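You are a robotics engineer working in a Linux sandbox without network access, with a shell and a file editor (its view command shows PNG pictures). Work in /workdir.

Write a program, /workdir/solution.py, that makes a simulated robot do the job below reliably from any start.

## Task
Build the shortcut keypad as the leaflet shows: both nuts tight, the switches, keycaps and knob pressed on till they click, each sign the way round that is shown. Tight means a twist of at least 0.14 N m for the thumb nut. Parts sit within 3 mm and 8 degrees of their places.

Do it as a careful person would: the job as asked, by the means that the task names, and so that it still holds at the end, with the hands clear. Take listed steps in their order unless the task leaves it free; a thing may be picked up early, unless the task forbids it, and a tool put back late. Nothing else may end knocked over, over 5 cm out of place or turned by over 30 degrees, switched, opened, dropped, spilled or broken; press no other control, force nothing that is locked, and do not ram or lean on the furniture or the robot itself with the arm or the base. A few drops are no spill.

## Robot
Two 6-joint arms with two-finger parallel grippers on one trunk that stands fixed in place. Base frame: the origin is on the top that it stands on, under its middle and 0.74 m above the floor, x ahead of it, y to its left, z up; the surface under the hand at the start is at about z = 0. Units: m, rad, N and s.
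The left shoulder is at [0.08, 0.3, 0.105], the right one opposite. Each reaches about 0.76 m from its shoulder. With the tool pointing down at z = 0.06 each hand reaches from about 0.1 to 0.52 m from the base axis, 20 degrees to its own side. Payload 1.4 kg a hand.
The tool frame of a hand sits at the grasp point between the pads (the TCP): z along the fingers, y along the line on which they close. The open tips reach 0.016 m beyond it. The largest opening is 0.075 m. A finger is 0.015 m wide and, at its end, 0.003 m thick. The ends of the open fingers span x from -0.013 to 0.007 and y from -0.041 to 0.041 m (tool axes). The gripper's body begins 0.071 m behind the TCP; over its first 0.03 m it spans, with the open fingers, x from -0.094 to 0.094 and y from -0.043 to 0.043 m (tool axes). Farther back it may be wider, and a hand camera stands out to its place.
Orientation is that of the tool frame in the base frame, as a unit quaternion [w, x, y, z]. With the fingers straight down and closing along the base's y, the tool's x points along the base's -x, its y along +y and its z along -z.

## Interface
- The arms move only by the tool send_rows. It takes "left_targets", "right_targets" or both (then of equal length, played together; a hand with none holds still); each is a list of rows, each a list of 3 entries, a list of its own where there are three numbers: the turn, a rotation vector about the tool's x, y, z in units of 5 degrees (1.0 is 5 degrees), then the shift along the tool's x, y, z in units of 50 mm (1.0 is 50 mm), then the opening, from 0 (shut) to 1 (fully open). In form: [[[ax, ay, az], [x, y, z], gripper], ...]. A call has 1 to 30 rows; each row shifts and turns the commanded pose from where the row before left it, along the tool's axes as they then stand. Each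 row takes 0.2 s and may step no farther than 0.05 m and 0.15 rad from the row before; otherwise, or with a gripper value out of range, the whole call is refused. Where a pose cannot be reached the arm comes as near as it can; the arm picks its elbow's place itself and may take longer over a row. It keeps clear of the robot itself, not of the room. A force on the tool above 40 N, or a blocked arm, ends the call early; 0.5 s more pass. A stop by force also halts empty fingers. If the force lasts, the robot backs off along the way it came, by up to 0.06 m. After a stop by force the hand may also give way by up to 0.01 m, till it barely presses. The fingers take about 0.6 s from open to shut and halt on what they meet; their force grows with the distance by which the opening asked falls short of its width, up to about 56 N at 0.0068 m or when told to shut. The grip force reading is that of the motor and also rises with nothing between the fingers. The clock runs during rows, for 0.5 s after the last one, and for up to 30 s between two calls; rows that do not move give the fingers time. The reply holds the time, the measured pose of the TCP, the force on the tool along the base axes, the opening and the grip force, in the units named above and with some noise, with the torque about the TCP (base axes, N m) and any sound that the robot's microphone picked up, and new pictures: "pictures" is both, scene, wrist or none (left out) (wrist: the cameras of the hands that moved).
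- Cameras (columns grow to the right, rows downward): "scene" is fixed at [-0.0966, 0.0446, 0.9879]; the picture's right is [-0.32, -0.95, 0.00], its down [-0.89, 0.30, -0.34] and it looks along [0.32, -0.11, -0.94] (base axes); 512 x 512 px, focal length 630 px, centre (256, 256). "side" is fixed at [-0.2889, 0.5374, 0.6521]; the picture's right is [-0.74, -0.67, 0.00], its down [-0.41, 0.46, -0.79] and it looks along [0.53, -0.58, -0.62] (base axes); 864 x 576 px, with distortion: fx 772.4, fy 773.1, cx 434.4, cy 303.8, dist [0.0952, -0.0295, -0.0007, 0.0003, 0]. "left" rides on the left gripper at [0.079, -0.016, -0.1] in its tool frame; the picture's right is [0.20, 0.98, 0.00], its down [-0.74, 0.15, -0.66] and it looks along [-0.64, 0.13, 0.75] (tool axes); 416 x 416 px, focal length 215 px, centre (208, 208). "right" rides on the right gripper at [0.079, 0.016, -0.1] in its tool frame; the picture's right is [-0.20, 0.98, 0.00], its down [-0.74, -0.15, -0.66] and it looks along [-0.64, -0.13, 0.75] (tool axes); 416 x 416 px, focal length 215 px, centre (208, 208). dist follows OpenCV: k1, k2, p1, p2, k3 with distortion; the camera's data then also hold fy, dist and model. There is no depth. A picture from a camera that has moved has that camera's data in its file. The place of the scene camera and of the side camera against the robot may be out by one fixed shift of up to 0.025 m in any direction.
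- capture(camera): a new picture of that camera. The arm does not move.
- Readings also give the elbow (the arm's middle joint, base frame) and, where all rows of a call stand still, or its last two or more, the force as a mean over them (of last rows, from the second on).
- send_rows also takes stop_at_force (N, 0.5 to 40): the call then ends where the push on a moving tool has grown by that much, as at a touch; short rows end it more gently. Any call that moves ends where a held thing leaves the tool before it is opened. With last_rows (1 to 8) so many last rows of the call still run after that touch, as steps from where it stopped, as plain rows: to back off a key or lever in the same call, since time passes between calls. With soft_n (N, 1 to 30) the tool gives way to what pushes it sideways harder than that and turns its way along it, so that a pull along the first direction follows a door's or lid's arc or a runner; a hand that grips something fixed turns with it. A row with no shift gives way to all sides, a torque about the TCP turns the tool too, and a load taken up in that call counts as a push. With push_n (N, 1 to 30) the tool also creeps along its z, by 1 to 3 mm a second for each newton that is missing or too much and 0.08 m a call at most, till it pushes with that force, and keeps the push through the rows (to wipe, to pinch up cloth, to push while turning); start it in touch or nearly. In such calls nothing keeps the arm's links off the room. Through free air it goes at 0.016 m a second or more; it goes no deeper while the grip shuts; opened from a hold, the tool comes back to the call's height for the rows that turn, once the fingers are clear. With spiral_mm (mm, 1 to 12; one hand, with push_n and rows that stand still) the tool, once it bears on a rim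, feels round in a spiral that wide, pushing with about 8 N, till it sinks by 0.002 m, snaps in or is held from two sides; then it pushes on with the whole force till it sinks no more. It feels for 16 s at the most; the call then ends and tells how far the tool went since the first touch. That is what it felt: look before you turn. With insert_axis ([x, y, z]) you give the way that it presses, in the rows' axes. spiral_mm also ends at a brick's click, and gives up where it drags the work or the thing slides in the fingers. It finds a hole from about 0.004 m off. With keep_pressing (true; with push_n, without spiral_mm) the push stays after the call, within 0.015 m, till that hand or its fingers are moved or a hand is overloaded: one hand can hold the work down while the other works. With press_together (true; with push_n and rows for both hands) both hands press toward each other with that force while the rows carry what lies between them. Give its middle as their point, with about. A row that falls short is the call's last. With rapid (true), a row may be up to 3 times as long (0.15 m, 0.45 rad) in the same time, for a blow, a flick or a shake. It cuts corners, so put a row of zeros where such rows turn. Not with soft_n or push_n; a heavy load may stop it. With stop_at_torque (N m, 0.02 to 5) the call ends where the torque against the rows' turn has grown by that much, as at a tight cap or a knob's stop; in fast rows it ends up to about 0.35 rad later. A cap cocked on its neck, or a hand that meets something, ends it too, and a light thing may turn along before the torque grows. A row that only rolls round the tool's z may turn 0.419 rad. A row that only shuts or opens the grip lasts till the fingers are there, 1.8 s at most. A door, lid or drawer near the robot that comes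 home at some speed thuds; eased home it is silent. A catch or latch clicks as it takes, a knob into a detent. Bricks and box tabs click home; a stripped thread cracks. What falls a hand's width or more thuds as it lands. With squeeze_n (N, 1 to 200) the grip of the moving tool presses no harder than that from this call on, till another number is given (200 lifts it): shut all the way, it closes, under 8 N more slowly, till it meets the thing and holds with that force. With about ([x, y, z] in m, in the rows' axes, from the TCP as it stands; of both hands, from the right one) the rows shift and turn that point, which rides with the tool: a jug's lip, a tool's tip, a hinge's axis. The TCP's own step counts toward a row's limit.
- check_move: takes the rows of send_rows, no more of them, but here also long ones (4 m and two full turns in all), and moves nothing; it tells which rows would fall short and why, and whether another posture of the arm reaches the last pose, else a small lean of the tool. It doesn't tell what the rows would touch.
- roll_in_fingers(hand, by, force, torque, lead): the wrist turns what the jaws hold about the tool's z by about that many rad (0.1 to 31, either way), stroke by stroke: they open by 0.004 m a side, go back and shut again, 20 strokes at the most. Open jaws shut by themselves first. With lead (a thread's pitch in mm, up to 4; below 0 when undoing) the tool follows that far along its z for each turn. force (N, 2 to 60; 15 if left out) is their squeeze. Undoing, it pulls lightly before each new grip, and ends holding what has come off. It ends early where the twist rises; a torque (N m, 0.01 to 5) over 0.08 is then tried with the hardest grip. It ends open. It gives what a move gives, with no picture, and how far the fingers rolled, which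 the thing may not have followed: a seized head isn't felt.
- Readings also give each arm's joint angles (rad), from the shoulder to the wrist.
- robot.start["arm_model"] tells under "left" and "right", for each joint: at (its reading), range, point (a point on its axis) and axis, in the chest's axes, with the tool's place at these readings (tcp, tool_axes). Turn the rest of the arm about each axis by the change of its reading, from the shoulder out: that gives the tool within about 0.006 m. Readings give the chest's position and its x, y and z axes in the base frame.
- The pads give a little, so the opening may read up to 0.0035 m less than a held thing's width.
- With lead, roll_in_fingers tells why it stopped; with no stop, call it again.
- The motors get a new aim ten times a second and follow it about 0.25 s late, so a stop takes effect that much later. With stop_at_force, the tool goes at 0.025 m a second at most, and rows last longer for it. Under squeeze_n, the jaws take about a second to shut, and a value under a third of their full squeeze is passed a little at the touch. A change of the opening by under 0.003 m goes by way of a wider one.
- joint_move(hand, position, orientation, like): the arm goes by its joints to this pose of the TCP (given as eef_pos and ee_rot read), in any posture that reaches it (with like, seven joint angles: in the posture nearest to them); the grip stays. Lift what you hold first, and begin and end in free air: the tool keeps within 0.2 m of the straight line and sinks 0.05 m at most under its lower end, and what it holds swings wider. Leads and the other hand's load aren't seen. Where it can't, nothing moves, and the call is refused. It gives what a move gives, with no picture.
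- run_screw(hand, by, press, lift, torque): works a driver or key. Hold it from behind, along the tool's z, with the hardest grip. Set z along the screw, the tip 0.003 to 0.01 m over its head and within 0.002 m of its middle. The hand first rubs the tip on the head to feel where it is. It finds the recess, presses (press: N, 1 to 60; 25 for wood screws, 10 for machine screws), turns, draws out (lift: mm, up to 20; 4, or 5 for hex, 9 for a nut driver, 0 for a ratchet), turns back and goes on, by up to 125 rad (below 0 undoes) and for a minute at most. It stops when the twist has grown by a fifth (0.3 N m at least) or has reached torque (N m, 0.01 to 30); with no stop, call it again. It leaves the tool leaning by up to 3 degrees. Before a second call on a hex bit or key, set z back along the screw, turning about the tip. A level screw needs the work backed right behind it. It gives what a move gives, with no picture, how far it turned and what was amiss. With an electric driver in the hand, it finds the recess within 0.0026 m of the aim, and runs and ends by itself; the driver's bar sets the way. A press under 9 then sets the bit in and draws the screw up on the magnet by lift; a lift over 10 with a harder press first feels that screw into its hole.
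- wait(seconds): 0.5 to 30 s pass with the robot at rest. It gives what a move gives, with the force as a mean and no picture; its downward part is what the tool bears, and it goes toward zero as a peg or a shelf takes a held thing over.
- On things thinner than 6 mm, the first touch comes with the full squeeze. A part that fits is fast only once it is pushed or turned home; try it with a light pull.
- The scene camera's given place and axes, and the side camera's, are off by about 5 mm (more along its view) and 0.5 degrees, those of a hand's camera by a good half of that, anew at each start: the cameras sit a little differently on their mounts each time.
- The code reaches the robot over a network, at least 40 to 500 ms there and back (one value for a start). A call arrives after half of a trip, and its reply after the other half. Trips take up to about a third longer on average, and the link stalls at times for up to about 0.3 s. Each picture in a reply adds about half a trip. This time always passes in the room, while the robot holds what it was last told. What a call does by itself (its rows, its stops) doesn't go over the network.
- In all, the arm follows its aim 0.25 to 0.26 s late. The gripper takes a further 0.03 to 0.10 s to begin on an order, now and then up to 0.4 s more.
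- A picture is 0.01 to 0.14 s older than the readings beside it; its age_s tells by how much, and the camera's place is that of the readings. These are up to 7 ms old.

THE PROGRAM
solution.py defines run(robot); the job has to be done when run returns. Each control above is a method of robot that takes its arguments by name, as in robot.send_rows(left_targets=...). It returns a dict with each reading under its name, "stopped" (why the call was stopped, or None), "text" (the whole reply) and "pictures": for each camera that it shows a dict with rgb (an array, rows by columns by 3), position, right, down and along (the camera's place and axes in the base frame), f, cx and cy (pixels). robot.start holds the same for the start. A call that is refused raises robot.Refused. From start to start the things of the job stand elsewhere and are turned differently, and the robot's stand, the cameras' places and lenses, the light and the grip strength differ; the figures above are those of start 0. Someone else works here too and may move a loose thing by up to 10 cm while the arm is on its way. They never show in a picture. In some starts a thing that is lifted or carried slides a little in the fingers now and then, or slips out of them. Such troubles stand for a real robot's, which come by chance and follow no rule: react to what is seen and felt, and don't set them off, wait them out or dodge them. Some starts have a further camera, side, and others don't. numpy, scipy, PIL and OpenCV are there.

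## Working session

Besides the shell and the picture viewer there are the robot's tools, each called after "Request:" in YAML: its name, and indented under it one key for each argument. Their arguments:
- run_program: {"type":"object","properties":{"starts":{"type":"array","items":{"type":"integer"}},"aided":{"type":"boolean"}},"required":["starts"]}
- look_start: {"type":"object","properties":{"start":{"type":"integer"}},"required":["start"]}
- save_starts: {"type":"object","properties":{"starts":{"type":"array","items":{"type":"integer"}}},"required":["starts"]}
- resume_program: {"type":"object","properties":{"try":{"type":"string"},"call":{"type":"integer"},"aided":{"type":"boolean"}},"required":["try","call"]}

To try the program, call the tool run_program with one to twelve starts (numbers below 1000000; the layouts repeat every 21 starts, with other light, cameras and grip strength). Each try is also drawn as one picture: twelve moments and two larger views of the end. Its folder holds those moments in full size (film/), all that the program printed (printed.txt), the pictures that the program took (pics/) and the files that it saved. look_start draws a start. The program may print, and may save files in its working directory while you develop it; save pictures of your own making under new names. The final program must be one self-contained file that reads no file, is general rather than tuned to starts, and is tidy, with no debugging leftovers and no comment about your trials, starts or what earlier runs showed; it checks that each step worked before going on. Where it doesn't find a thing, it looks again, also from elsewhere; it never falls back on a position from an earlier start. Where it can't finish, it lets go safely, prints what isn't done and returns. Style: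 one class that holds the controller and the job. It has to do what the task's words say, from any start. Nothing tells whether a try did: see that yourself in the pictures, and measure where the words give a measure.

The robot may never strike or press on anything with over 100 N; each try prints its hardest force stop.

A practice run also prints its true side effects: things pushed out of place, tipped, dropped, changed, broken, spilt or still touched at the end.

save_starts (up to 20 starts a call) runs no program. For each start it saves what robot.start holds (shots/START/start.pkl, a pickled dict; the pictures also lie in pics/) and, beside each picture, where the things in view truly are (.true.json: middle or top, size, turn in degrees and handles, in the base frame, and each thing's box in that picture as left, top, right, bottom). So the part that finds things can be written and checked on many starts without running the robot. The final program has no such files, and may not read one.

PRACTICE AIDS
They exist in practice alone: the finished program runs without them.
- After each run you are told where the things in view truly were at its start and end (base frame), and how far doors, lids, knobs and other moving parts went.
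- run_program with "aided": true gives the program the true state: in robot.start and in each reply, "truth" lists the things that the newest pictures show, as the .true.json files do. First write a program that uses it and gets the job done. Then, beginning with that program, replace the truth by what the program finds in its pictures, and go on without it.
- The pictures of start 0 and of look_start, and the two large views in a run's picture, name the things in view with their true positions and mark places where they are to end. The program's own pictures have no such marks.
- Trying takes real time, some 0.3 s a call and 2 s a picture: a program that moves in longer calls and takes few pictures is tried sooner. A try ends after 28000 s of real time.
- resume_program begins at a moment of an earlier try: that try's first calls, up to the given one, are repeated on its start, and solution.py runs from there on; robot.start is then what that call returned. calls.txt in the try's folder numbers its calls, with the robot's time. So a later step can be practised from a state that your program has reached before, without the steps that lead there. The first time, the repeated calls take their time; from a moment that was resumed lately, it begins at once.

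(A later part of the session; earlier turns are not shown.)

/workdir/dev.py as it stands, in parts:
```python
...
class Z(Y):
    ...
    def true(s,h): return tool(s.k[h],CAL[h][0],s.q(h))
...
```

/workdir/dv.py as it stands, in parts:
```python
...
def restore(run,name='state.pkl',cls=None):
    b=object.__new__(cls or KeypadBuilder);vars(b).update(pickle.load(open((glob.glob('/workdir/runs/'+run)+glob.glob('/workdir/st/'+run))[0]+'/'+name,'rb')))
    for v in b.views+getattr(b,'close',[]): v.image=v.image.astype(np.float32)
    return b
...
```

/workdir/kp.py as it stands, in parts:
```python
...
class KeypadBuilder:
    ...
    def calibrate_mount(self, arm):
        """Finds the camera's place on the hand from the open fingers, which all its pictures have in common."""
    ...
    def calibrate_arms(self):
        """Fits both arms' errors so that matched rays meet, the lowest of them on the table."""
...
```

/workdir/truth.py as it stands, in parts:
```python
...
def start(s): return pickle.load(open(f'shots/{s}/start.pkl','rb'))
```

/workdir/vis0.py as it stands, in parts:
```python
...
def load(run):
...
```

```bash
cd /workdir && cat src/30_camera.py src/40_find.py
```

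```text
    # ------------------------------------------------------------------ pictures

    def make_view(self, arm):
        view = Record(arm=arm, image=np.asarray(self.reply['pictures'][arm.name]['rgb'], np.float32),
                      joints=arm.link.copy(), gap=arm.gap)
        self.place_view(view)
        return view

    def place_view(self, view):
        """Works out where a picture was taken from, and which of its pixels the gripper leaves free."""
        arm = view.arm
        view.tool = self.tool(arm, view.joints)
        view.camera = view.tool @ twist(arm.errors[3]) @ arm.mount
        view.free = np.zeros(view.image.shape[:2], np.uint8)
        view.free[3:int(0.69 * len(view.free)), 3:-3] = 1
        for side, pair in itertools.product((-1, 1), zip(FINGER_SECTIONS, FINGER_SECTIONS[1:])):
            corners = [[x, side * (view.gap / 2 + y), z] for z, low, high, thick in pair
                       for x in (low - MM, high + MM) for y in (-0.6 * MM, thick + MM)]
            self.cover(view, carry(view.tool, np.array(corners) + [0, 0, MM]))

    @staticmethod
    def project(view, points):
        seen = carry(inv(view.camera), points) @ view.arm.lens.T
        return seen[..., :2] / np.maximum(seen[..., 2:], 1e-3)

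    def cover(self, view, points):
        hull = cv2.convexHull(self.project(view, points).clip(-2000, 2000).astype(np.float32))
        cv2.fillConvexPoly(view.free, hull.round().astype(np.int32), 0)

    @staticmethod
    def flatten(view, plane, size, pixel):
        """The picture as if seen from straight above a plane (rows along y), and each pixel's worth."""
        width, height = size
        to_plane = np.array([[pixel, 0, -pixel * (width - 1) / 2], [0, pixel, -pixel * (height - 1) / 2],
                             [0, 0, 0], [0, 0, 1]])
        to_camera = (inv(view.camera) @ plane @ to_plane)[:3]
        warp = view.arm.lens @ to_camera
        image = cv2.warpPerspective(view.image, warp, size, flags=cv2.WARP_INVERSE_MAP | cv2.INTER_CUBIC)
        free = cv2.warpPerspective(view.free, warp, size, flags=cv2.WARP_INVERSE_MAP | cv2.INTER_NEAREST)
        columns, rows = np.arange(width, dtype=np.float32), np.arange(height, dtype=np.float32)[:, None]
        x, y, z = (a * columns + b * rows + c for a, b, c in to_camera.astype(np.float32))
        distance = np.sqrt(x * x + y * y + z * z)
        above = (inv(plane) @ view.camera)[2, 3]
        return image, free * (z > 0) * (distance < 0.45) * np.float32(above * 0.25 ** 2) / distance ** 3

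    def find_edges(self, view, points, tangents, reach):
        """For points of a model: how far off the best edge lies, along which normal, and how clear it is."""
        pixels = self.project(view, points)
        along = unit(self.project(view, points + 1e-4 * tangents) - pixels)
        normals = np.c_[along[:, 1], -along[:, 0]]
        offsets = np.arange(-reach - 1, reach + 1.01, 0.25)
        grid = pixels[:, None] + normals[:, None] * offsets[:, None]
        profile = sum(cv2.remap(view.image, (grid + shift * along[:, None]).astype(np.float32), None,
                                cv2.INTER_CUBIC) for shift in (-0.8, 0, 0.8)) / 3
        slope, offsets = norm(profile[:, 4:] - profile[:, :-4], axis=2), offsets[3:-3]
        before, middle, after = slope[:, :-2], slope[:, 1:-1], slope[:, 2:]
        merit = (middle >= before) * (middle > after) * np.sqrt(middle) * np.exp(-0.5 * (offsets / reach) ** 2)
        best = np.arange(len(points)), merit.argmax(1)
        fraction = (before - after)[best] / np.minimum((before - 2 * middle + after)[best], -1e-6) / 2
        weight = (merit[best] > 0) * middle[best] / (middle[best] + 10)
        return offsets[best[1]] + 0.25 * fraction.clip(-1, 1), normals, weight

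    def visible(self, view, shape, poses):
        """The pixels of a shape's edge points at these poses, and which of them the camera can see."""
        pixels = self.project(view, carry(poses, shape[:, :3])).clip(0, len(view.free) - 1)
        column, row = np.moveaxis(pixels.round().astype(int), -1, 0)
        sight = (inv(poses) @ view.camera)[..., None, :3, 3] - shape[:, :3]
        outline = (sight * shape[:, 6:9]).sum(-1) * (sight * shape[:, 9:]).sum(-1) < 0
        return pixels, outline & (view.free[row, column] > 0)

    def score(self, views, shape, poses, blur=1.0):
        """How well a shape's edges lie on the pictures' edges at each of the poses, from 0 to 1."""
        total, count = 0.0, 0.05 * len(shape)
        for view in views:
            smooth = cv2.GaussianBlur(view.image, (0, 0), blur) * blur
            pixels, seen = self.visible(view, shape, poses)
            along = unit(self.project(view, carry(poses, shape[:, :3] + 1e-4 * shape[:, 3:6])) - pixels)
            down, right = (cv2.remap(slope, pixels.astype(np.float32), None, cv2.INTER_LINEAR)
                           for slope in np.gradient(smooth, axis=(0, 1)))
            across = norm(right * along[..., 1:] - down * along[..., :1], axis=-1)
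            aslant = norm(right * along[..., :1] + down * along[..., 1:], axis=-1)
            total = total + (seen * np.sqrt(across / (across + 2 * aslant + 4))).sum(-1)
            count = count + seen.sum(-1)
        return (total / count) ** 2

    def search(self, views, shape, poses, spread, blur=1.0):
        """Fits a shape from the best of many rough poses; gives the pose and its score."""
        scores = np.concatenate([self.score(views, shape, part, blur)
                                 for part in np.array_split(poses, len(poses) // 2000 + 1)])
        fits = np.array([self.track(views, shape, poses[i], spread, (3, 2, 1.5, 1.5)) for i in np.argsort(-scores)[:3]])
        scores = self.score(views, shape, fits, 0.7)
        return fits[scores.argmax()], scores.max()

    def track(self, views, shape, pose, spread, reaches):
        """Fits a shape's edges to the pictures.  The spread (mm and degrees, in the shape's frame) says how
        far the pose may be off."""
        spread = np.asarray(spread) * np.repeat([MM, DEG], 3)
        change = np.zeros(6)
        for reach in reaches:
            slopes, offsets, weights, now = [], [], [], pose @ twist(change * spread)
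            for view in views:
                seen = self.visible(view, shape, now)[1]
                if seen.sum() < 4:
                    continue
                offset, normals, weight = self.find_edges(
                    view, carry(now, shape[seen, :3]), shape[seen, 3:6] @ now[:3, :3].T, reach)
                nudged = pose @ twist((change + 1e-3 * np.eye(7, 6, -1)) * spread)
                moved = (self.project(view, carry(nudged, shape[seen, :3])) * normals).sum(-1)
                slopes.append((moved[1:] - moved[0]).T / 1e-3)
                offsets.append(offset)
                weights.append(weight)
            if not slopes:
                return pose
            slope, offset, weight = np.vstack(slopes), np.concatenate(offsets), np.concatenate(weights)
            step, scale = np.zeros(6), 0.25 * reach
            for _ in range(4):
                trust = weight / (scale ** 2 + (offset - slope @ step) ** 2)
                step = np.linalg.solve(slope.T @ (slope * trust[:, None]) + np.eye(6),
                                       slope.T @ (trust * offset) - change)
            change = change + step
        return pose @ twist(change * spread)

    # ------------------------------------------------------------------ calibration

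    def calibrate_mount(self, arm):
        """Finds the camera's place on the hand from the open fingers, which all its pictures have in common."""
        views = [view for view in self.views if view.arm is arm]
        still = Record(arm=arm, image=np.median([view.image for view in views], 0), camera=arm.mount,
                       free=np.ones_like(views[0].free))
        edges = [edge_points((corners + [0, FULL_GAP / 2, 0]) * [1, side * arm.side, 1], [10, 8, 2, 3, 14])
                 for side, corners in zip((-1, 1), FINGERS)]
        points, tangents = (np.vstack(part) for part in zip(*edges))
        seen = inv(arm.mount)
        shape = np.c_[carry(seen, points), tangents @ seen[:3, :3].T, np.tile(FLAT, (len(points), 1))]
        shifts = level(*grid(span(4.5, 0.75), span(4.5, 0.75), span(12, 1.5)) * MM)
        pose, fitting = self.search([still], shape, arm.mount @ shifts, [1, 1, 3, 0.2, 0.2, 0.2], 1.5)
        arm.mount = arm.mount @ inv(pose) @ arm.mount
        return fitting

    def match_features(self):
        """Pairs of rays from two pictures that point at the same bit of the table or of what lies on it."""
        sift = cv2.SIFT_create(600, contrastThreshold=0.008)
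        found, matches = [], []
        for view in self.views:
            middle = view.camera[:2, 3] + 0.1 * view.camera[:2, 2]
            image, worth = self.flatten(view, level(*middle), (560, 560), MM)
            grey = cv2.cvtColor(image, cv2.COLOR_RGB2GRAY).clip(0, 255).astype(np.uint8)
            mask = cv2.erode((worth > 0.2).astype(np.uint8), np.ones((15, 15)), borderValue=0)
            keys = list({key.pt: key for key in sift.detect(grey, mask) if key.size < 16}.values())
            for key in keys:
                key.angle = 0
            keys, looks = sift.compute(grey, keys)
            if len(keys) > 2:
                places = middle + (np.array([key.pt for key in keys]) - 279.75) * MM
                rays = carry(inv(view.camera), np.c_[places, np.zeros(len(keys))])
                found.append((view, places, rays, np.sqrt(looks / looks.sum(1, keepdims=True))))
        for (a, (_, places, rays, looks)), (b, other) in itertools.combinations(enumerate(found), 2):
            unlike = np.sqrt(np.maximum(2 - 2 * looks @ other[3].T, 0))
            unlike[abs(places[:, None] - other[1]).max(2) > 0.06] = 0.75
            partner, (best, second) = unlike.argmin(1), np.partition(unlike, 1, axis=1).T[:2]
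            mutual = unlike.argmin(0)[partner] == np.arange(len(partner))
            for i in np.flatnonzero(mutual & (best < 0.8 * second) & (best < 0.5)):
                matches.append(((a, b), (rays[i], other[2][partner[i]])))
        return [entry[0] for entry in found], *(np.array(part) for part in zip(*matches))

    def calibrate_arms(self):
        """Fits both arms' errors so that matched rays meet, the lowest of them on the table."""
        views, pairs, rays = self.match_features()
        spread = np.array([ERROR_SPREAD] * 2)
        basis = np.diag(spread.ravel())[spread.ravel() > 0].reshape(-1, *spread.shape)
        state = np.zeros(len(basis))
        for scale in np.array([20, 16, 12, 8, 5, 3, 2, 1.5, 1, 1, 0.7, 0.7, 0.5, 0.5]) * MM:
            nudged = state + 1e-4 * np.eye(len(state) + 1, len(state), -1)
            errors = USUAL_ERRORS + np.tensordot(nudged, basis, 1)
            cameras = np.zeros((len(errors), len(views), 4, 4))
            for arm, own in zip(self.arms, np.moveaxis(errors[:, None], 2, 0)):
                index = [i for i, view in enumerate(views) if view.arm is arm]
                joints = np.array([views[i].joints for i in index])
                cameras[:, index] = self.tool(arm, joints, own) @ twist(own[..., 3, :]) @ arm.mount
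            directions = np.einsum('...ij,...j', cameras[:, :, :3, :3][:, pairs], rays)
            slants, eyes = directions[..., :2] / directions[..., 2:], cameras[:, :, :3, 3][:, pairs]
            hits = eyes[..., :2] - slants * eyes[..., 2:]
            apart, parallax = hits[:, :, 0] - hits[:, :, 1], unit(slants[:, :, 0] - slants[:, :, 1])
            misses = np.stack([(apart * parallax).sum(-1),
                               apart[..., 0] * parallax[..., 1] - apart[..., 1] * parallax[..., 0]], -1)
            sunk, aside = misses[0].T
            height = -sunk / (norm(slants[0, :, 0] - slants[0, :, 1], axis=1) + 1e-9)
            meet = (abs(height - 0.01) < 0.025 + 5 * scale) / (1 + (aside / scale) ** 2) ** 2
            cells = np.unique((hits[0, :, 0] // 0.02).clip(-99, 99) @ [1000, 1], return_inverse=True)[1]
            meet = meet / (1 + np.bincount(cells, meet)[cells] / 15)
            low = meet / (1 + (sunk / (scale * np.where(sunk > 0, 4, 1))) ** 2) ** 2
            weight = np.c_[low, meet].ravel() / max(scale / 2, 0.5 * MM) ** 2
            slope = (misses[1:] - misses[0]).reshape(len(state), -1).T / 1e-4
            state = state - np.linalg.solve(slope.T @ (slope * weight[:, None]) + np.eye(len(state)),
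                                            slope.T @ (weight * misses[0].ravel()) + state)
        for arm, own in zip(self.arms, USUAL_ERRORS + np.tensordot(state, basis, 1)):
            arm.errors = own
        return np.mean(abs(aside) < MM)

    def calibrate(self):
        fingers = [self.calibrate_mount(arm) for arm in self.arms]
        for _ in range(2):
            for view in self.views:
                self.place_view(view)
            agreeing = self.calibrate_arms()
        for view in self.views:
            self.place_view(view)
        return fingers, agreeing

    def survey(self):
        for arm in self.arms:
            self.views.append(self.send(arm, [arm.aim], look=True))
            self.glide(arm, PARK)
        for arm in self.arms:
            for joints in SURVEY:
                self.views.append(self.glide(arm, np.array(joints), look=True))
            self.glide(arm, PARK)

    # ------------------------------------------------------------------ finding the parts

    def chart(self, views, middle, half, pixel, floor=0.0):
        """A map of what lies on a floor round a point, with the direction of its edges as a doubled angle."""
        size = tuple(int(2 * extent / pixel) for extent in np.broadcast_to(half, 2))
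        total, edges, weight = 0.0, 0.0, 1e-12
        for view in views:
            image, worth = self.flatten(view, level(*middle, floor + 9 * MM), size, pixel)
            worth = cv2.erode(worth.astype(np.float32), np.ones((3, 3))) ** 4
            down, right = np.gradient(image, axis=(0, 1))
            field = ((down - 1j * right) ** 2).sum(2) / ((down ** 2 + right ** 2).sum(2) + 50)
            total, edges, weight = total + image * worth[..., None], edges + field * worth, weight + worth
        places = np.stack(np.meshgrid(*(pixel * (np.arange(n) - (n - 1) / 2) for n in size)), -1) + middle
        image, edges = (total / weight[..., None]).clip(0, 255).astype(np.uint8), edges / weight
        offsets = np.add.outer(1j * span(15 * MM, pixel), span(15 * MM, pixel))
        ring = np.exp(-0.5 * ((abs(offsets) - 9.5 * MM) / (2.5 * MM)) ** 2 + 2j * np.angle(offsets))
        arcs = [ring * np.exp(6 * np.cos(np.angle(offsets) - angle * DEG)) for angle in range(0, 360, 45)]
        closed = np.sort([-correlate(edges, arc / abs(arc).sum()) for arc in arcs], 0)
        return Record(image=image, plain=cv2.medianBlur(image, 7), edges=edges, seen=weight > 1e-5, places=places,
                      pixel=pixel, floor=floor, spots=cv2.GaussianBlur(closed[:3].mean(0), (0, 0), 1))

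    @staticmethod
    def peaks(response, chart, count):
        """The rows and columns of a map's highest peaks."""
        highest = maximum_filter(response, int(20 * MM / chart.pixel))
        rows, columns = np.nonzero((response == highest) & (response > 0) & chart.seen)
        best = np.argsort(-response[rows, columns])[:count]
        return rows[best], columns[best]

    def spot_small(self, thing, chart):
        """Rough poses where the map has the part's colour inside a small outline, and how closed that is."""
        free = ~self.taken(chart.places, thing, chart.floor > 0)
        best = self.peaks(chart.spots * likeness(chart.plain, thing.colours) * free - 0.04, chart, 5)
        return zip(level(*chart.places[best].T, chart.floor), np.minimum(chart.spots[best] / 0.3, 1) ** 0.5)

    def spot_long(self, thing, chart):
        """Rough poses where the map has the part's colour and edges that run like its outline."""
        kind, alike = thing.kind, likeness(chart.image, thing.colours) * chart.seen
        x, y = np.meshgrid(*[span(0.135, chart.pixel)] * 2)
        yaws, responses = np.arange(0, 360 if kind is BASE else 180, 3) * DEG, []
        for yaw in yaws:
            own = np.stack([x, y], -1) @ turn([0, 0, yaw])[:2, :2]
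            past = abs(own - kind.middle[:2]) - kind.half[:2]
            outline = np.exp(-0.5 * (past.max(2) / (3 * MM)) ** 2 + 2j * yaw) * np.where(past.argmax(2), 1, -2)
            outside = (abs(own - kind.patch.middle[:2]) - kind.patch.half[:2]).max(2)
            body = (outside < 0) - 0.5 * ((outside > 0) & (outside < kind.patch.half[1] / 2))
            responses.append(correlate(chart.edges, outline / abs(outline).sum()).clip(0)
                             * correlate(alike, body / body.sum()).clip(0))
        best = self.peaks(np.max(responses, 0), chart, 3)
        height = chart.floor + 5 * MM * (kind is not BASE)
        return level(*chart.places[best].T, height, yaws[np.argmax(responses, 0)[best]])

    @staticmethod
    def under(places, thing):
        own = (places - thing.pose[:2, 3]) @ thing.pose[:2, :2]
        return (abs(own - thing.kind.middle[:2]) < thing.kind.half[:2] + 4 * MM).all(-1)

    def taken(self, places, sought, on_keypad=False):
        """Which places, on the table or on the keypad, belong to other parts or to the leaflet."""
        taken = ~self.under(places, self.base) if on_keypad else (places - self.rear[:2, 3]) @ self.rear[:2, 0] > 0
        for thing in self.things:
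            if thing is not sought and thing.pose is not None and not (on_keypad and thing.kind.long):
                taken = taken | self.under(places, thing)
        return taken

    def best_views(self, views, point, count):
        worths = np.array([self.flatten(view, level(*point), (5, 5), 4 * MM)[1].min() for view in views])
        return [views[i] for i in np.argsort(-worths)[:count] if worths[i] > 0.3 * worths.max()]

    def examine_small(self, thing, views, rough, closed=1.0):
        """Fits a small part near a rough pose, also lying otherwise than thought if it may have tumbled.  The
        fit tells how sure it is, from 0 to 1."""
        views, fits = self.best_views(views, rough[:3, 3], 3), [Record(sure=0.0)]
        for form in thing.forms[:None if thing.upset else 1] if views else []:
            x, y, yaw = grid(span(6, 1.5), span(6, 1.5), np.arange(0, 360 / (form.kind.turns or 360), 15))
            poses = level(rough[0, 3] + x * MM, rough[1, 3] + y * MM, rough[2, 3], yaw * DEG)
            found = [self.search([view], form.shape, poses, [2, 2, 0.5, 0.1, 0.1, 8]) for view in views]
            prior = closed * (1 if form.kind.upright else 0.85)
            sures = [prior * score * self.coloured(thing, form.kind, [view], pose)
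                     for view, (pose, score) in zip(views, found)]
            fits.append(Record(**vars(form), sure=np.mean(sorted(sures)[-2:]), pose=found[np.argmax(sures)][0]))
        return max(fits, key=lambda fit: fit.sure)

    def examine_long(self, thing, views, rough):
        """The same for a long part, which may lie raised or aslant."""
        views = [view for view in views if self.visible(view, thing.shape, rough)[1].sum() > 40]
        views = sorted(views, key=lambda view: norm(view.camera[:3, 3] - rough[:3, 3]))[:4]
        if not views:
            return Record(sure=0.0)
        flat = thing.kind is BASE
        x, y, z, yaw = grid(span(8, 2), span(8 if flat else 4, 2), [0] if flat else [-5, 0, 5], span(2, 2))
        spread = [3, 3, 1, 0.3, 0.3, 2] if flat else [3, 3, 4, 10, 3, 2]
        pose, score = self.search(views, thing.shape, rough @ level(x * MM, y * MM, z * MM, yaw * DEG), spread, 1.3)
        for pitch in (-24, 24) if not flat else ():
            other = self.search(views, thing.shape, pose @ level((pitch + span(2, 1)) * MM), spread)
            if other[1] > 1.05 * score:
                pose, score = other
                break
        return Record(sure=score * self.coloured(thing, thing.kind, views, pose), pose=pose)

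    def coloured(self, thing, kind, views, pose):
        """How well the pictures show a part's colour where the part would be."""
        length, width = (kind.patch.half[:2] * 1.6 / MM).astype(int)
        plane = pose @ level(*kind.patch.middle[:2], min(kind.top, 9 * MM))
        patches = [self.flatten(view, plane, (length, width), MM) for view in views]
        colours = np.vstack([image[worth > 0] for image, worth in patches])
        return np.percentile(likeness(colours, thing.colours), 70) if len(colours) > 20 else 0.0

    def find(self, thing, views, chart):
        """All that may be the part on a map.  What a hand has gone to in vain before counts for less."""
        if thing.kind.long:
            fits = [self.examine_long(thing, views, rough @ level(yaw=yaw))
                    for rough in self.spot_long(thing, chart) for yaw in (0, np.pi)[:1 + (thing.kind is BOARD)]]
        else:
            fits = [self.examine_small(thing, views, *spot) for spot in self.spot_small(thing, chart)]
        for fit, tool in itertools.product(fits, thing.tried):
            if fit.sure and norm((fit.pose - tool)[:2, 3]) < 15 * MM:
                fit.sure *= 0.88
        return [fit for fit in fits if fit.sure > (0.33 if thing.kind.long else 0.2)]

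    def find_on_keypad(self, thing, views, pixel):
        """All that may be a dropped part on the keypad, where edges and colours easily mislead."""
        charts = [self.chart(views, self.base.pose[:2, 3], 0.16, pixel, floor * MM) for floor in (12, 25)]
        fits = [fit for chart in charts for fit in self.find(thing, views, chart)]
        for fit in fits:
            fit.sure *= 0.8
        return [fit for fit in fits if fit.sure > 0.24 and all(
            norm((fit.pose - other.pose)[:2, 3]) > 13 * MM for other in self.things[3:] if other.slot is not None)]

    @staticmethod
    def adopt(thing, fits):
        """Takes the surest of the fits for a part; gives whether there is one."""
        if fits:
            vars(thing).update(vars(max(fits, key=lambda fit: fit.sure)))
        return bool(fits)

    def assign(self, things, options):
        """Gives each part one of its fits, so that no two share a place and all together are surest."""
        places = np.array([fit.pose[:2, 3] for fits in options for fit in fits]).reshape(-1, 2)
        places = [place for i, place in enumerate(places) if (norm(places[:i] - place, axis=1) > 14 * MM).all()]
        table = [[[fit for fit in fits if norm(fit.pose[:2, 3] - place) < 14 * MM] for place in places]
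                 for fits in options]
        merits = [[max([fit.sure - 0.2 for fit in fits], default=0) for fits in row] for row in table]
        for row, column in zip(*linear_sum_assignment(merits, maximize=True)):
            self.adopt(things[row], table[row][column])

    def find_parts(self):
        """Finds what it can in the survey, and what else stands on the table."""
        wide = self.chart(self.views, *self.table, 3 * MM)
        self.find_robot()
        for thing in (self.plate, self.board, self.base):
            if not self.adopt(thing, self.find(thing, self.views, wide)) and not self.locate(thing):
                raise Stuck('the %s is nowhere to be seen' % thing.name)
            if thing is self.plate:
                self.find_neighbours(wide)
        near = self.chart(self.views, *self.table, 1.5 * MM)
        self.assign(self.things[3:], [self.find(thing, self.views, near) for thing in self.things[3:]])
        grey = cv2.cvtColor(wide.image, cv2.COLOR_RGB2GRAY)
        known = maximum_filter(self.taken(wide.places, None), 3)
        self.clutter = cKDTree(wide.places[(grey < 0.72 * cv2.medianBlur(grey, 15)) & wide.seen & ~known])

    def find_robot(self):
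        """Notes where the robot's mast and feet stand: as poses, half sizes and radii of rounded boxes."""
        views = [view for view in self.views if self.visible(view, MAST, np.eye(4))[1].sum() > 25]
        rough = level(*grid(span(21, 3), span(21, 3)) * MM)
        mast = self.search(views, MAST, rough, [3, 3, 1, 0.1, 0.1, 0.1], 1.3)[0]
        for height, radius in (0.05, 0.051), (0.1, 0.036), (0.4, 0.025):
            self.fixtures.append((mast, [0, 0, height], radius))
        for arm in self.arms:
            foot = twist(arm.errors[2]) @ level(*arm.points[0, :2])
            self.fixtures += [(foot, [0.033, 0.1, 0.003], 0), (foot, [0, 0, 0.14], 0.04)]

    def find_neighbours(self, chart):
        """Notes the leaflet, which leans behind the plate, and the next kit, where this one's table ends."""
        white, (x, y) = chart.image.min(2).astype(np.float32), self.plate.pose[:2, 3]
        feet = level(*grid(x + np.arange(30, 130, 2) * MM, y, 0, span(14, 1) * DEG))
        lines = [carry(feet, grid(side * MM, span(0.18, 0.005), 0).T)[..., :2] for side in (5, -5)]
        beyond, before = (cv2.remap(white, np.float32((line - chart.places[0, 0]) / chart.pixel), None,
                                    cv2.INTER_LINEAR) for line in lines)
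        self.rear = feet[np.median(beyond - before, 1).argmax()]
        self.table = (0.26, y + 0.06), (0.32, 0.45)
        self.fixtures += [(self.rear @ twist([0, 0, 0, 0, 0.5, 0]) @ level(0.05, 0, 0.15), [0.05, 0.27, 0.17], 0),
                          (level(0.36, y - 0.75), [0.16, 0.36, 0.06], 0), (level(0.36, y - 0.9), [0.16, 0.36, 0.11], 0)]

    def locate(self, thing):
        """Looks for a part again: round where it was, then all over the table, then from other places.  One
        that has been dropped may also lie on the keypad."""
        rounds = [(self.views, self.table, aside) for aside in (0.12, -0.2)]
        if thing.pose is not None:
            middle = thing.pose[:2, 3]
            offs = [norm(view.camera[:2, 3] + 0.06 * view.camera[:2, 2] - middle) for view in self.views]
            rounds.insert(0, ([self.views[i] for i in np.argsort(offs)[:5]], (middle, 0.14 + thing.kind.half[0]), 0))
        pixel = (3 if thing.kind.long else 1.5) * MM
        if thing.upset:
            vars(thing).update(vars(thing.forms[0]))
        for earlier, area, aside in rounds:
            views = [self.travel(view.arm, view.joints - [aside, 0, 0, 0, 0, aside], look=True)
                     for view in self.views if view in earlier]
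            fits = self.find(thing, views, self.chart(views, *area, pixel))
            if thing.upset and all(fit.sure < 0.3 for fit in fits):
                fits += self.find_on_keypad(thing, views, pixel)
            if self.adopt(thing, fits):
                self.note('located', thing.name, thing.sure, thing.pose[:3, 3] / MM, [form.kind for form in thing.forms].index(thing.kind))
                return True
        thing.pose = None
        return False

    def confirm(self, thing, view):
        """Finds a part in a close picture, near where it was; of its equal poses, keeps the nearest."""
        examine = self.examine_long if thing.kind.long else self.examine_small
        fit, before = examine(thing, [view], thing.pose), heading(thing.pose)
        self.note('confirm', thing.name, fit.sure, (getattr(fit, 'pose', thing.pose) - thing.pose)[:3, 3] / MM, [form.kind for form in thing.forms].index(getattr(fit, 'kind', thing.kind)), view, getattr(fit, 'shape', thing.shape), getattr(fit, 'pose', thing.pose))
        if fit.sure < (0.26 if thing.kind.long else 0.18):
            return False
        self.adopt(thing, [fit])
        step = 2 * np.pi / (thing.kind.turns or 1000)
        thing.pose = fit.pose @ level(yaw=step * round(wrap(before - heading(fit.pose)) / step))
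        return True
```

```bash
cd /workdir && cat src/50_plan.py; sed -n 196,214p src/60_handle.py
```

```text
    # ------------------------------------------------------------------ planning

    @staticmethod
    def hand_points(gap):
        """Points on the fingers, the four corners of each tip first, and on the gripper's body."""
        heights = np.array([15.2, 8, 0, -8, -17, -32, -48, -68]) * MM
        sections = np.transpose([np.interp(-heights, -FINGER_SECTIONS[:, 0], column) for column in FINGER_SECTIONS.T])
        fingers = [[x, side * (gap / 2 + y), z] for z, low, high, thick in sections
                   for x in (low, high) for y in (0, thick) for side in (-1, 1)]
        return np.vstack([fingers, grid(span(0.09, 0.03), span(0.04, 0.02), [-0.071, -0.1]).T])

    @staticmethod
    def outside(past):
        """The distance from a box of points that lie so far past each of its sides; negative inside."""
        return norm(past.clip(0), axis=-1) + past.max(-1).clip(None, 0)

    def crowding(self, points, ignored=None, margin=6 * MM):
        """By how many mm sets of points come too near to things, summed over the things."""
        boxes = [(thing.pose @ level(*thing.kind.middle), thing.kind.half, 0) for thing in self.things
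                 if thing is not ignored and thing.pose is not None]
        low = points[..., 2] < 0.02
        nearest = np.ones(low.shape)
        nearest[low] = np.hypot(self.clutter.query(points[low][:, :2], distance_upper_bound=margin)[0],
                                (points[low][:, 2] - 0.01).clip(0))
        total = 0.5 * (margin - nearest.min(-1)).clip(0)
        for pose, half, radius in boxes + self.fixtures:
            near = (abs(points - pose[:3, 3]) < abs(pose[:3, :3]) @ half + radius + margin).all(-1)
            past, distance = abs(carry(inv(pose), points[near])) - half, np.ones(near.shape)
            past = np.c_[self.outside(past[:, :2]) - radius, past[:, 2]]
            distance[near] = self.outside(past)
            total = total + (margin - distance.min(-1)).clip(0)
        return total / MM

    def allowed(self, arm, path):
        """Whether the robot would reach all these joint aims in a row."""
        return 'every row is in reach' in self.command(self.robot.check_move, arm, path)['text']

    def hub(self, arm, joints):
        """Joints of an upright hand at an easy distance from its shoulder, turned like these."""
        return np.r_[np.clip(joints[0], -1.0, 1.0), PARK[1:5], joints[5]]

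    def make_way(self, arm):
        """Parks the other arm."""
        if self.busy not in (None, arm):
            self.travel(self.busy, PARK)

    def way(self, arm, start, end):
        """Joints to pass between two raised poses, at an easy distance from the shoulder if things are in the way."""
        points = self.hand_points(max(arm.gap, arm.opening * FULL_GAP))
        if arm.load:
            kind = arm.load.kind
            points = np.vstack([points, carry(arm.hold, grid(*map(span, kind.half, kind.half)).T + kind.middle)])
        first, last = self.hub(arm, start), self.hub(arm, end)
        ways = [[start, *middle, end] for middle in ([], [first], [last], [first, last])]
        sweeps = [np.vstack([np.linspace(a, b, 9) for a, b in zip(way, way[1:])]) for way in ways]
        costs = [self.crowding(carry(self.tool(arm, sweep), points), arm.load, 0.015).max() + len(way)
                 for way, sweep in zip(ways, sweeps)]
        return next((ways[i] for i in np.argsort(costs) if self.allowed(arm, sweeps[i])), ways[-1])

    def travel(self, arm, joints, **options):
        """Goes up, across and down again; where the robot stops short, it goes on from there."""
        self.make_way(arm)
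        self.busy = arm
        start, end = (self.above(arm, pose, max(CRUISE - pose[2, 3], 0))[0]
                      for pose in self.tool(arm, np.array([arm.link, joints])))
        for _ in range(3):
            way = self.way(arm, start, end)
            stops = [stop for stop, before in zip(way, [arm.link] + way)
                     if min(abs(stop - before).max(), abs(stop - joints).max()) > 0.02]
            view = self.send(arm, self.route(arm, stops + [joints]), **options)
            if abs(arm.link - joints).max() < 0.1:
                self.busy = None if joints is PARK else arm
                break
            start = arm.link + 0.15 * (self.hub(arm, arm.link) - arm.link)
        return view

    def grasps(self, kind):
        """Ways to hold a part: the tool's poses in the part's frame, before and after the grip has set the part
        straight between the pads, how awkward each is, and which will do to mount it or to roll it upright."""
        if kind is PLATE:
            yaw, pitch, roll, along = grid([0, 180], span(30, 15), span(18, 6), [0, -20, 20])
        else:
            yaws = np.arange(0, 360, 180 if not kind.upright else 90 if kind.long else 15)
            yaws = yaws[(yaws % 90 != 45) | (kind.turns == 0)]
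            yaw, pitch, roll, along = grid(yaws, span(36, 12), span(12, 12), 0)
        square = np.round(yaw / 90) * 90 if kind.turns else yaw
        plain = (roll == 0) & (abs(pitch) <= 15 * kind.long) & (yaw == square)
        height = np.where(plain | kind.long, kind.tips, 1.5 * MM)
        shift = kind.handle - (along + 20 * (kind is PLATE)) * MM * np.cos(yaw * DEG)
        poses = []
        for spun, tipped in (yaw, roll), (square, roll * (kind is PLATE)):
            lean = frame(turn(np.outer(pitch, [0, DEG, 0])) @ turn(np.outer(tipped, [DEG, 0, 0])), [0, 0, 0])
            spin = level(yaw=spun * DEG) @ DOWN @ lean @ level(-PAD, 0, 4 * MM - TIP)
            tips = carry(spin, self.hand_points(kind.width)[:8])[..., 2].reshape(-1, 4, 2).min(1)
            poses.append(level(shift, 0, height - (tips.max(1) if kind is PLATE else tips.min(1))) @ spin)
        blind = (kind is BOARD) * (1 - np.cos(yaw * DEG))
        awkward = (abs(pitch) / 12) ** 1.3 + abs(roll) / 4 + abs(along) / 15 + abs(yaw - square) / 12 + blind
        return *poses, awkward, np.flatnonzero(plain if kind.upright else poses[1][:, 0, 2] < -0.5)

    def effort(self, arm, thing, tools, opening):
        """What speaks against these poses of the tool; infinite where they are out of reach."""
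        joints, reached = self.solve(arm, tools, 0.05)
        effort, joints, tools = np.full(reached.shape, np.inf), joints[reached], tools[reached]
        if reached.any():
            room = np.minimum(joints - arm.limits[:, 0], arm.limits[:, 1] - joints).min(-1)
            points = carry(tools, self.hand_points(thing.kind.width + opening))
            crowded = self.crowding(points, thing) + (0.02 - points[:, 64:, 2].min(1)).clip(0) / MM
            cramped = (0.2 - norm(tools[:, :2, 3] - arm.points[0, :2], axis=-1)).clip(0) * 20
            stretched = 8 * (1.2 - joints[:, 2]).clip(0)
            effort[reached] = 0.6 * crowded + 4 * (0.2 - room).clip(0) + cramped + stretched + 0.2 * abs(joints[:, 0])
        return effort

    def targets(self, thing):
        """The equally good poses of a part on the keypad; for a tumbled one, poses on the table from which it
        topples the rest of a quarter turn."""
        kind = thing.kind
        if not kind.upright:
            tipped = twist([0, 0, 0, 0, -ROLL, 0]) @ level(*-kind.middle)
            return self.free_spots(thing) @ level(z=-carry(tipped, thing.shape[:, :3])[:, 2].min()) @ tipped
        turns = kind.turns or 12
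        return self.base.pose @ level(thing.x, 0, kind.seat, np.arange(turns) * 2 * np.pi / turns)

    def free_spots(self, thing):
        """Poses on the open table where a part can be put down to take a new grip."""
        poses = level(*grid(np.arange(0.14, 0.4, 0.02), span(0.4, 0.02), 0, np.arange(0, 360, 45) * DEG))
        outline = grid(*(span(half + 0.012, 0.018) for half in thing.kind.half[:2]), 0.005).T
        costs = self.crowding(carry(poses, outline), thing, 0.025) + 40 * norm(poses[:, :2, 3] - [0.28, 0], axis=1)
        chosen = []
        for pose in poses[np.argsort(costs)]:
            if len(chosen) < 24 and all(norm(pose - other) > 0.07 for other in chosen):
                chosen.append(pose)
        return np.array(chosen)

    def plan(self, thing):
        """Chooses the arm, the grip and where to bring a part: to the keypad, or first to a free spot."""
        before, after, awkward, plain = self.grasps(thing.kind)
        for tool in thing.tried:
            awkward = awkward + 4 * (norm((thing.pose @ before - tool) * [1, 1, 1, 30], axis=(1, 2)) < 0.25)
        targets, direct, picks, places, verdicts = self.targets(thing), [], [], [], {}
        for arm in self.arms:
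            if abs(arm.gap - thing.kind.width - OPENING - 2 * MM) > 5.5 * MM:
                self.grip(arm, thing.kind.width + OPENING)
            tools = targets[:, None] @ after[plain]
            placing = sum(self.effort(arm, thing, level(z=rise) @ tools, 6 * MM)
                          for rise in (0, thing.kind.entry - thing.kind.seat))
            if thing.kind in (SWITCH, CAP, KNOB):
                placing += 25 * abs(tools[..., :3, 1] @ self.base.pose[:3, 0])
            picking = self.effort(arm, thing, thing.pose @ before, OPENING) + awkward
            swings = abs(wrap(heading(targets) - heading(thing.pose))) * (0.7 if thing.kind.long else 0.1)
            direct += [(picking[i] + costs.min(), arm, i, targets[costs.argmin()], thing.kind.upright)
                       for i, costs in zip(plain, placing.T + swings)]
            picks.append(picking)
            places.append(placing.min(0) + awkward[plain])

        def staged():
            spots = self.free_spots(thing)
            onward = np.min([self.effort(arm, thing, spots[:, None] @ after[plain], OPENING) + placing
                             for arm, placing in zip(self.arms, places)], (0, 2))
            if thing.kind is PLATE:
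                spots = spots @ frame(inv(levelled(thing.pose))[:3, :3] @ thing.pose[:3, :3],
                                      [0, 0, PLATE.half[1] * abs(thing.pose[2, 1])])
            for arm, picking in zip(self.arms, picks):
                usable = np.flatnonzero(picking < np.inf)
                staging = self.effort(arm, thing, spots @ after[usable, None], 6 * MM) + onward
                yield from ((picking[i] + 4 + costs.min(), arm, i, spots[costs.argmin()], False)
                            for i, costs in zip(usable, staging))

        for limit, more in (4 + np.min(picks) + np.min(places), list), (np.inf, staged):
            options = [(cost + 2 * (10 - margin), margin * MM, *option)
                       for cost, *option in [*direct, *more()] for margin in (10, 6, 2)]
            for cost, margin, arm, i, goal, final in sorted(options, key=lambda option: option[0]):
                if (cost < limit and self.in_reach(arm, thing.pose @ before[i], verdicts, margin)
                        and self.in_reach(arm, goal @ after[i], verdicts, 5 * MM)):
                    self.note('plan', thing.name, thing.kind.upright, arm.name, final, cost, awkward[i], len(verdicts), margin / MM, goal[:2, 3] / MM)
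                    return Record(arm=arm, grasp=before[i], hold=inv(after[i]), goal=goal, final=final, margin=margin)
        raise Stuck('no hand can reach the %s' % thing.name)

    def in_reach(self, arm, tool, verdicts, margin):
        """Asks the robot whether it would come down to a pose, and a margin past it, without meeting itself."""
        key = arm.name, tool.tobytes(), margin
        if key not in verdicts:
            self.make_way(arm)
            hover = backed(tool, HOVER)
            around = np.array([[0, 0, -3], [2, 0, -1], [0, 2, -1], [-2, 0, -1], [0, -2, -1]]) * margin / 2
            poses = [at_height(hover, max(CRUISE, hover[2, 3])), hover, backed(tool, HOVER / 2), *level(*around.T) @ tool]
            joints, reached = self.above(arm, np.array(poses))
            hub = self.hub(arm, joints[0])
            path = np.vstack([np.linspace(arm.aim, hub, 4)[1:], np.linspace(hub, joints[0], 5)[1:-1], joints])
            verdicts[key] = reached.all() and self.solve(arm, tool, 0.015)[1] and self.allowed(arm, path)
        return verdicts[key]
        if goal[2, 2] < 0.5:
            vars(thing).update(vars(thing.forms[0]))
        self.release(arm)
        self.withdraw(arm)

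    def put_aside(self, arm):
        """Lifts the held part and puts it down on a free spot, or else where it was taken from."""
        self.withdraw(arm)
        spots = np.array([*self.free_spots(arm.load), arm.load.origin])
        tools = spots @ inv(arm.hold)
        efforts = self.effort(arm, arm.load, tools, 6 * MM)
        best = next((i for i in np.argsort(efforts) if efforts[i] < 20 and self.in_reach(arm, tools[i], {}, MM)), -1)
        self.set_down(arm.load, spots[best], arm)

    def let_fall(self, arm):
        """Takes the held part to lie on the table beneath the hand."""
        middle = self.tool(arm) @ arm.hold @ level(*arm.load.kind.middle)
        arm.load.pose = at_height(levelled(middle), 0)
```

```bash
cd /workdir && ls shots | tr '\n' ' '; python - <<'E'
import pickle,glob,collections
c=collections.Counter()
for f in glob.glob('shots/*/start.pkl'):
    s=pickle.load(open(f,'rb'))
    for k,p in s['pictures'].items(): c[k,tuple(sorted(p)),p['rgb'].shape]+=1
for k in c: print(k,c[k])
E
cat > cal.py <<'E'
from dv import *
import time
for d in sorted(glob.glob('runs/061*'))[:12]:
    b=restore(d[5:]);t=time.time()
    print(d[5:],round(b.calibrate_arms(),2),[round(b.calibrate_mount(a),2) for a in b.arms],round(time.time()-t))
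E
python cal.py
```

```text
0 1 10 11 12 13 14 15 16 17 18 19 2 20 21 22 23 24 25 26 27 28 29 3 30 31 32 33 34 35 36 37 38 39 4 5 6 7 8 9 ('scene', ('age_s', 'along', 'cx', 'cy', 'down', 'f', 'position', 'rgb', 'right'), (512, 512, 3)) 40
('right', ('age_s', 'along', 'cx', 'cy', 'down', 'f', 'position', 'rgb', 'right'), (416, 416, 3)) 40
('left', ('age_s', 'along', 'cx', 'cy', 'down', 'f', 'position', 'rgb', 'right'), (416, 416, 3)) 40
('side', ('age_s', 'along', 'cx', 'cy', 'dist', 'down', 'f', 'fy', 'model', 'position', 'rgb', 'right'), (576, 864, 3)) 40
061_start130 0.63 [np.float64(0.72), np.float64(0.71)] 5
061_start137 0.51 [np.float64(0.72), np.float64(0.65)] 4
061_start145 0.58 [np.float64(0.69), np.float64(0.71)] 3
061_start147 0.51 [np.float64(0.71), np.float64(0.69)] 4
061_start148 0.55 [np.float64(0.7), np.float64(0.64)] 4
061_start149 0.57 [np.float64(0.64), np.float64(0.54)] 4
061_start150 0.64 [np.float64(0.73), np.float64(0.63)] 4
061_start152 0.71 [np.float64(0.69), np.float64(0.67)] 4
061_start154 0.62 [np.float64(0.71), np.float64(0.72)] 3
061_start155 0.57 [np.float64(0.61), np.float64(0.58)] 4
061_start156 0.6 [np.float64(0.72), np.float64(0.61)] 4
061_start159 0.65 [np.float64(0.69), np.float64(0.67)] 4
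```

```bash
cd /workdir && python - <<'E'
import json,glob,cv2,numpy as np,pickle
j=json.load(open(glob.glob('shots/3/pics/*side.true.json')[0]))
T=j if isinstance(j,list) else j.get('things',j)
print([t['name'] for t in T])
tiles=[]
for s in range(21):
    st=pickle.load(open('shots/%d/start.pkl'%s,'rb'))
    j=json.load(open(glob.glob('shots/%d/pics/*scene.true.json'%s)[0]));T=j if isinstance(j,list) else j.get('things',j)
    pl=[t for t in T if 'switch plate' in t['name']][0]['centre']
    p=st['pictures']['side']
    u,v=np.meshgrid(np.linspace(.2,-.2,400),np.linspace(.28,0,280))
    P=np.stack([pl[0]+.075+v*np.sin(.5),pl[1]+u,v*np.cos(.5)],-1)-p['position']
    z=P@p['along'];x=P@p['right']/z;y=P@p['down']/z;r=x*x+y*y;k=1+p['dist'][0]*r+p['dist'][1]*r*r
    tiles.append(cv2.remap(np.asarray(p['rgb']),np.float32(x*k*p['f']+p['cx']),np.float32(y*k*p['fy']+p['cy']),cv2.INTER_CUBIC))
tiles+= [tiles[0]*0]*3
cv2.imwrite('view/a.png',np.vstack([np.hstack(tiles[i:i+4]) for i in range(0,24,4)])[...,::-1])
E
```

```text
['keypad base', 'circuit board', 'switch plate', 'thumb nut', 'thumb nut', 'red key switch', 'blue key switch', 'yellow key switch', 'green key switch', 'brown key switch', 'teal keycap', 'orange keycap', 'purple keycap', 'pink keycap', 'cream keycap', 'knurled knob']
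```

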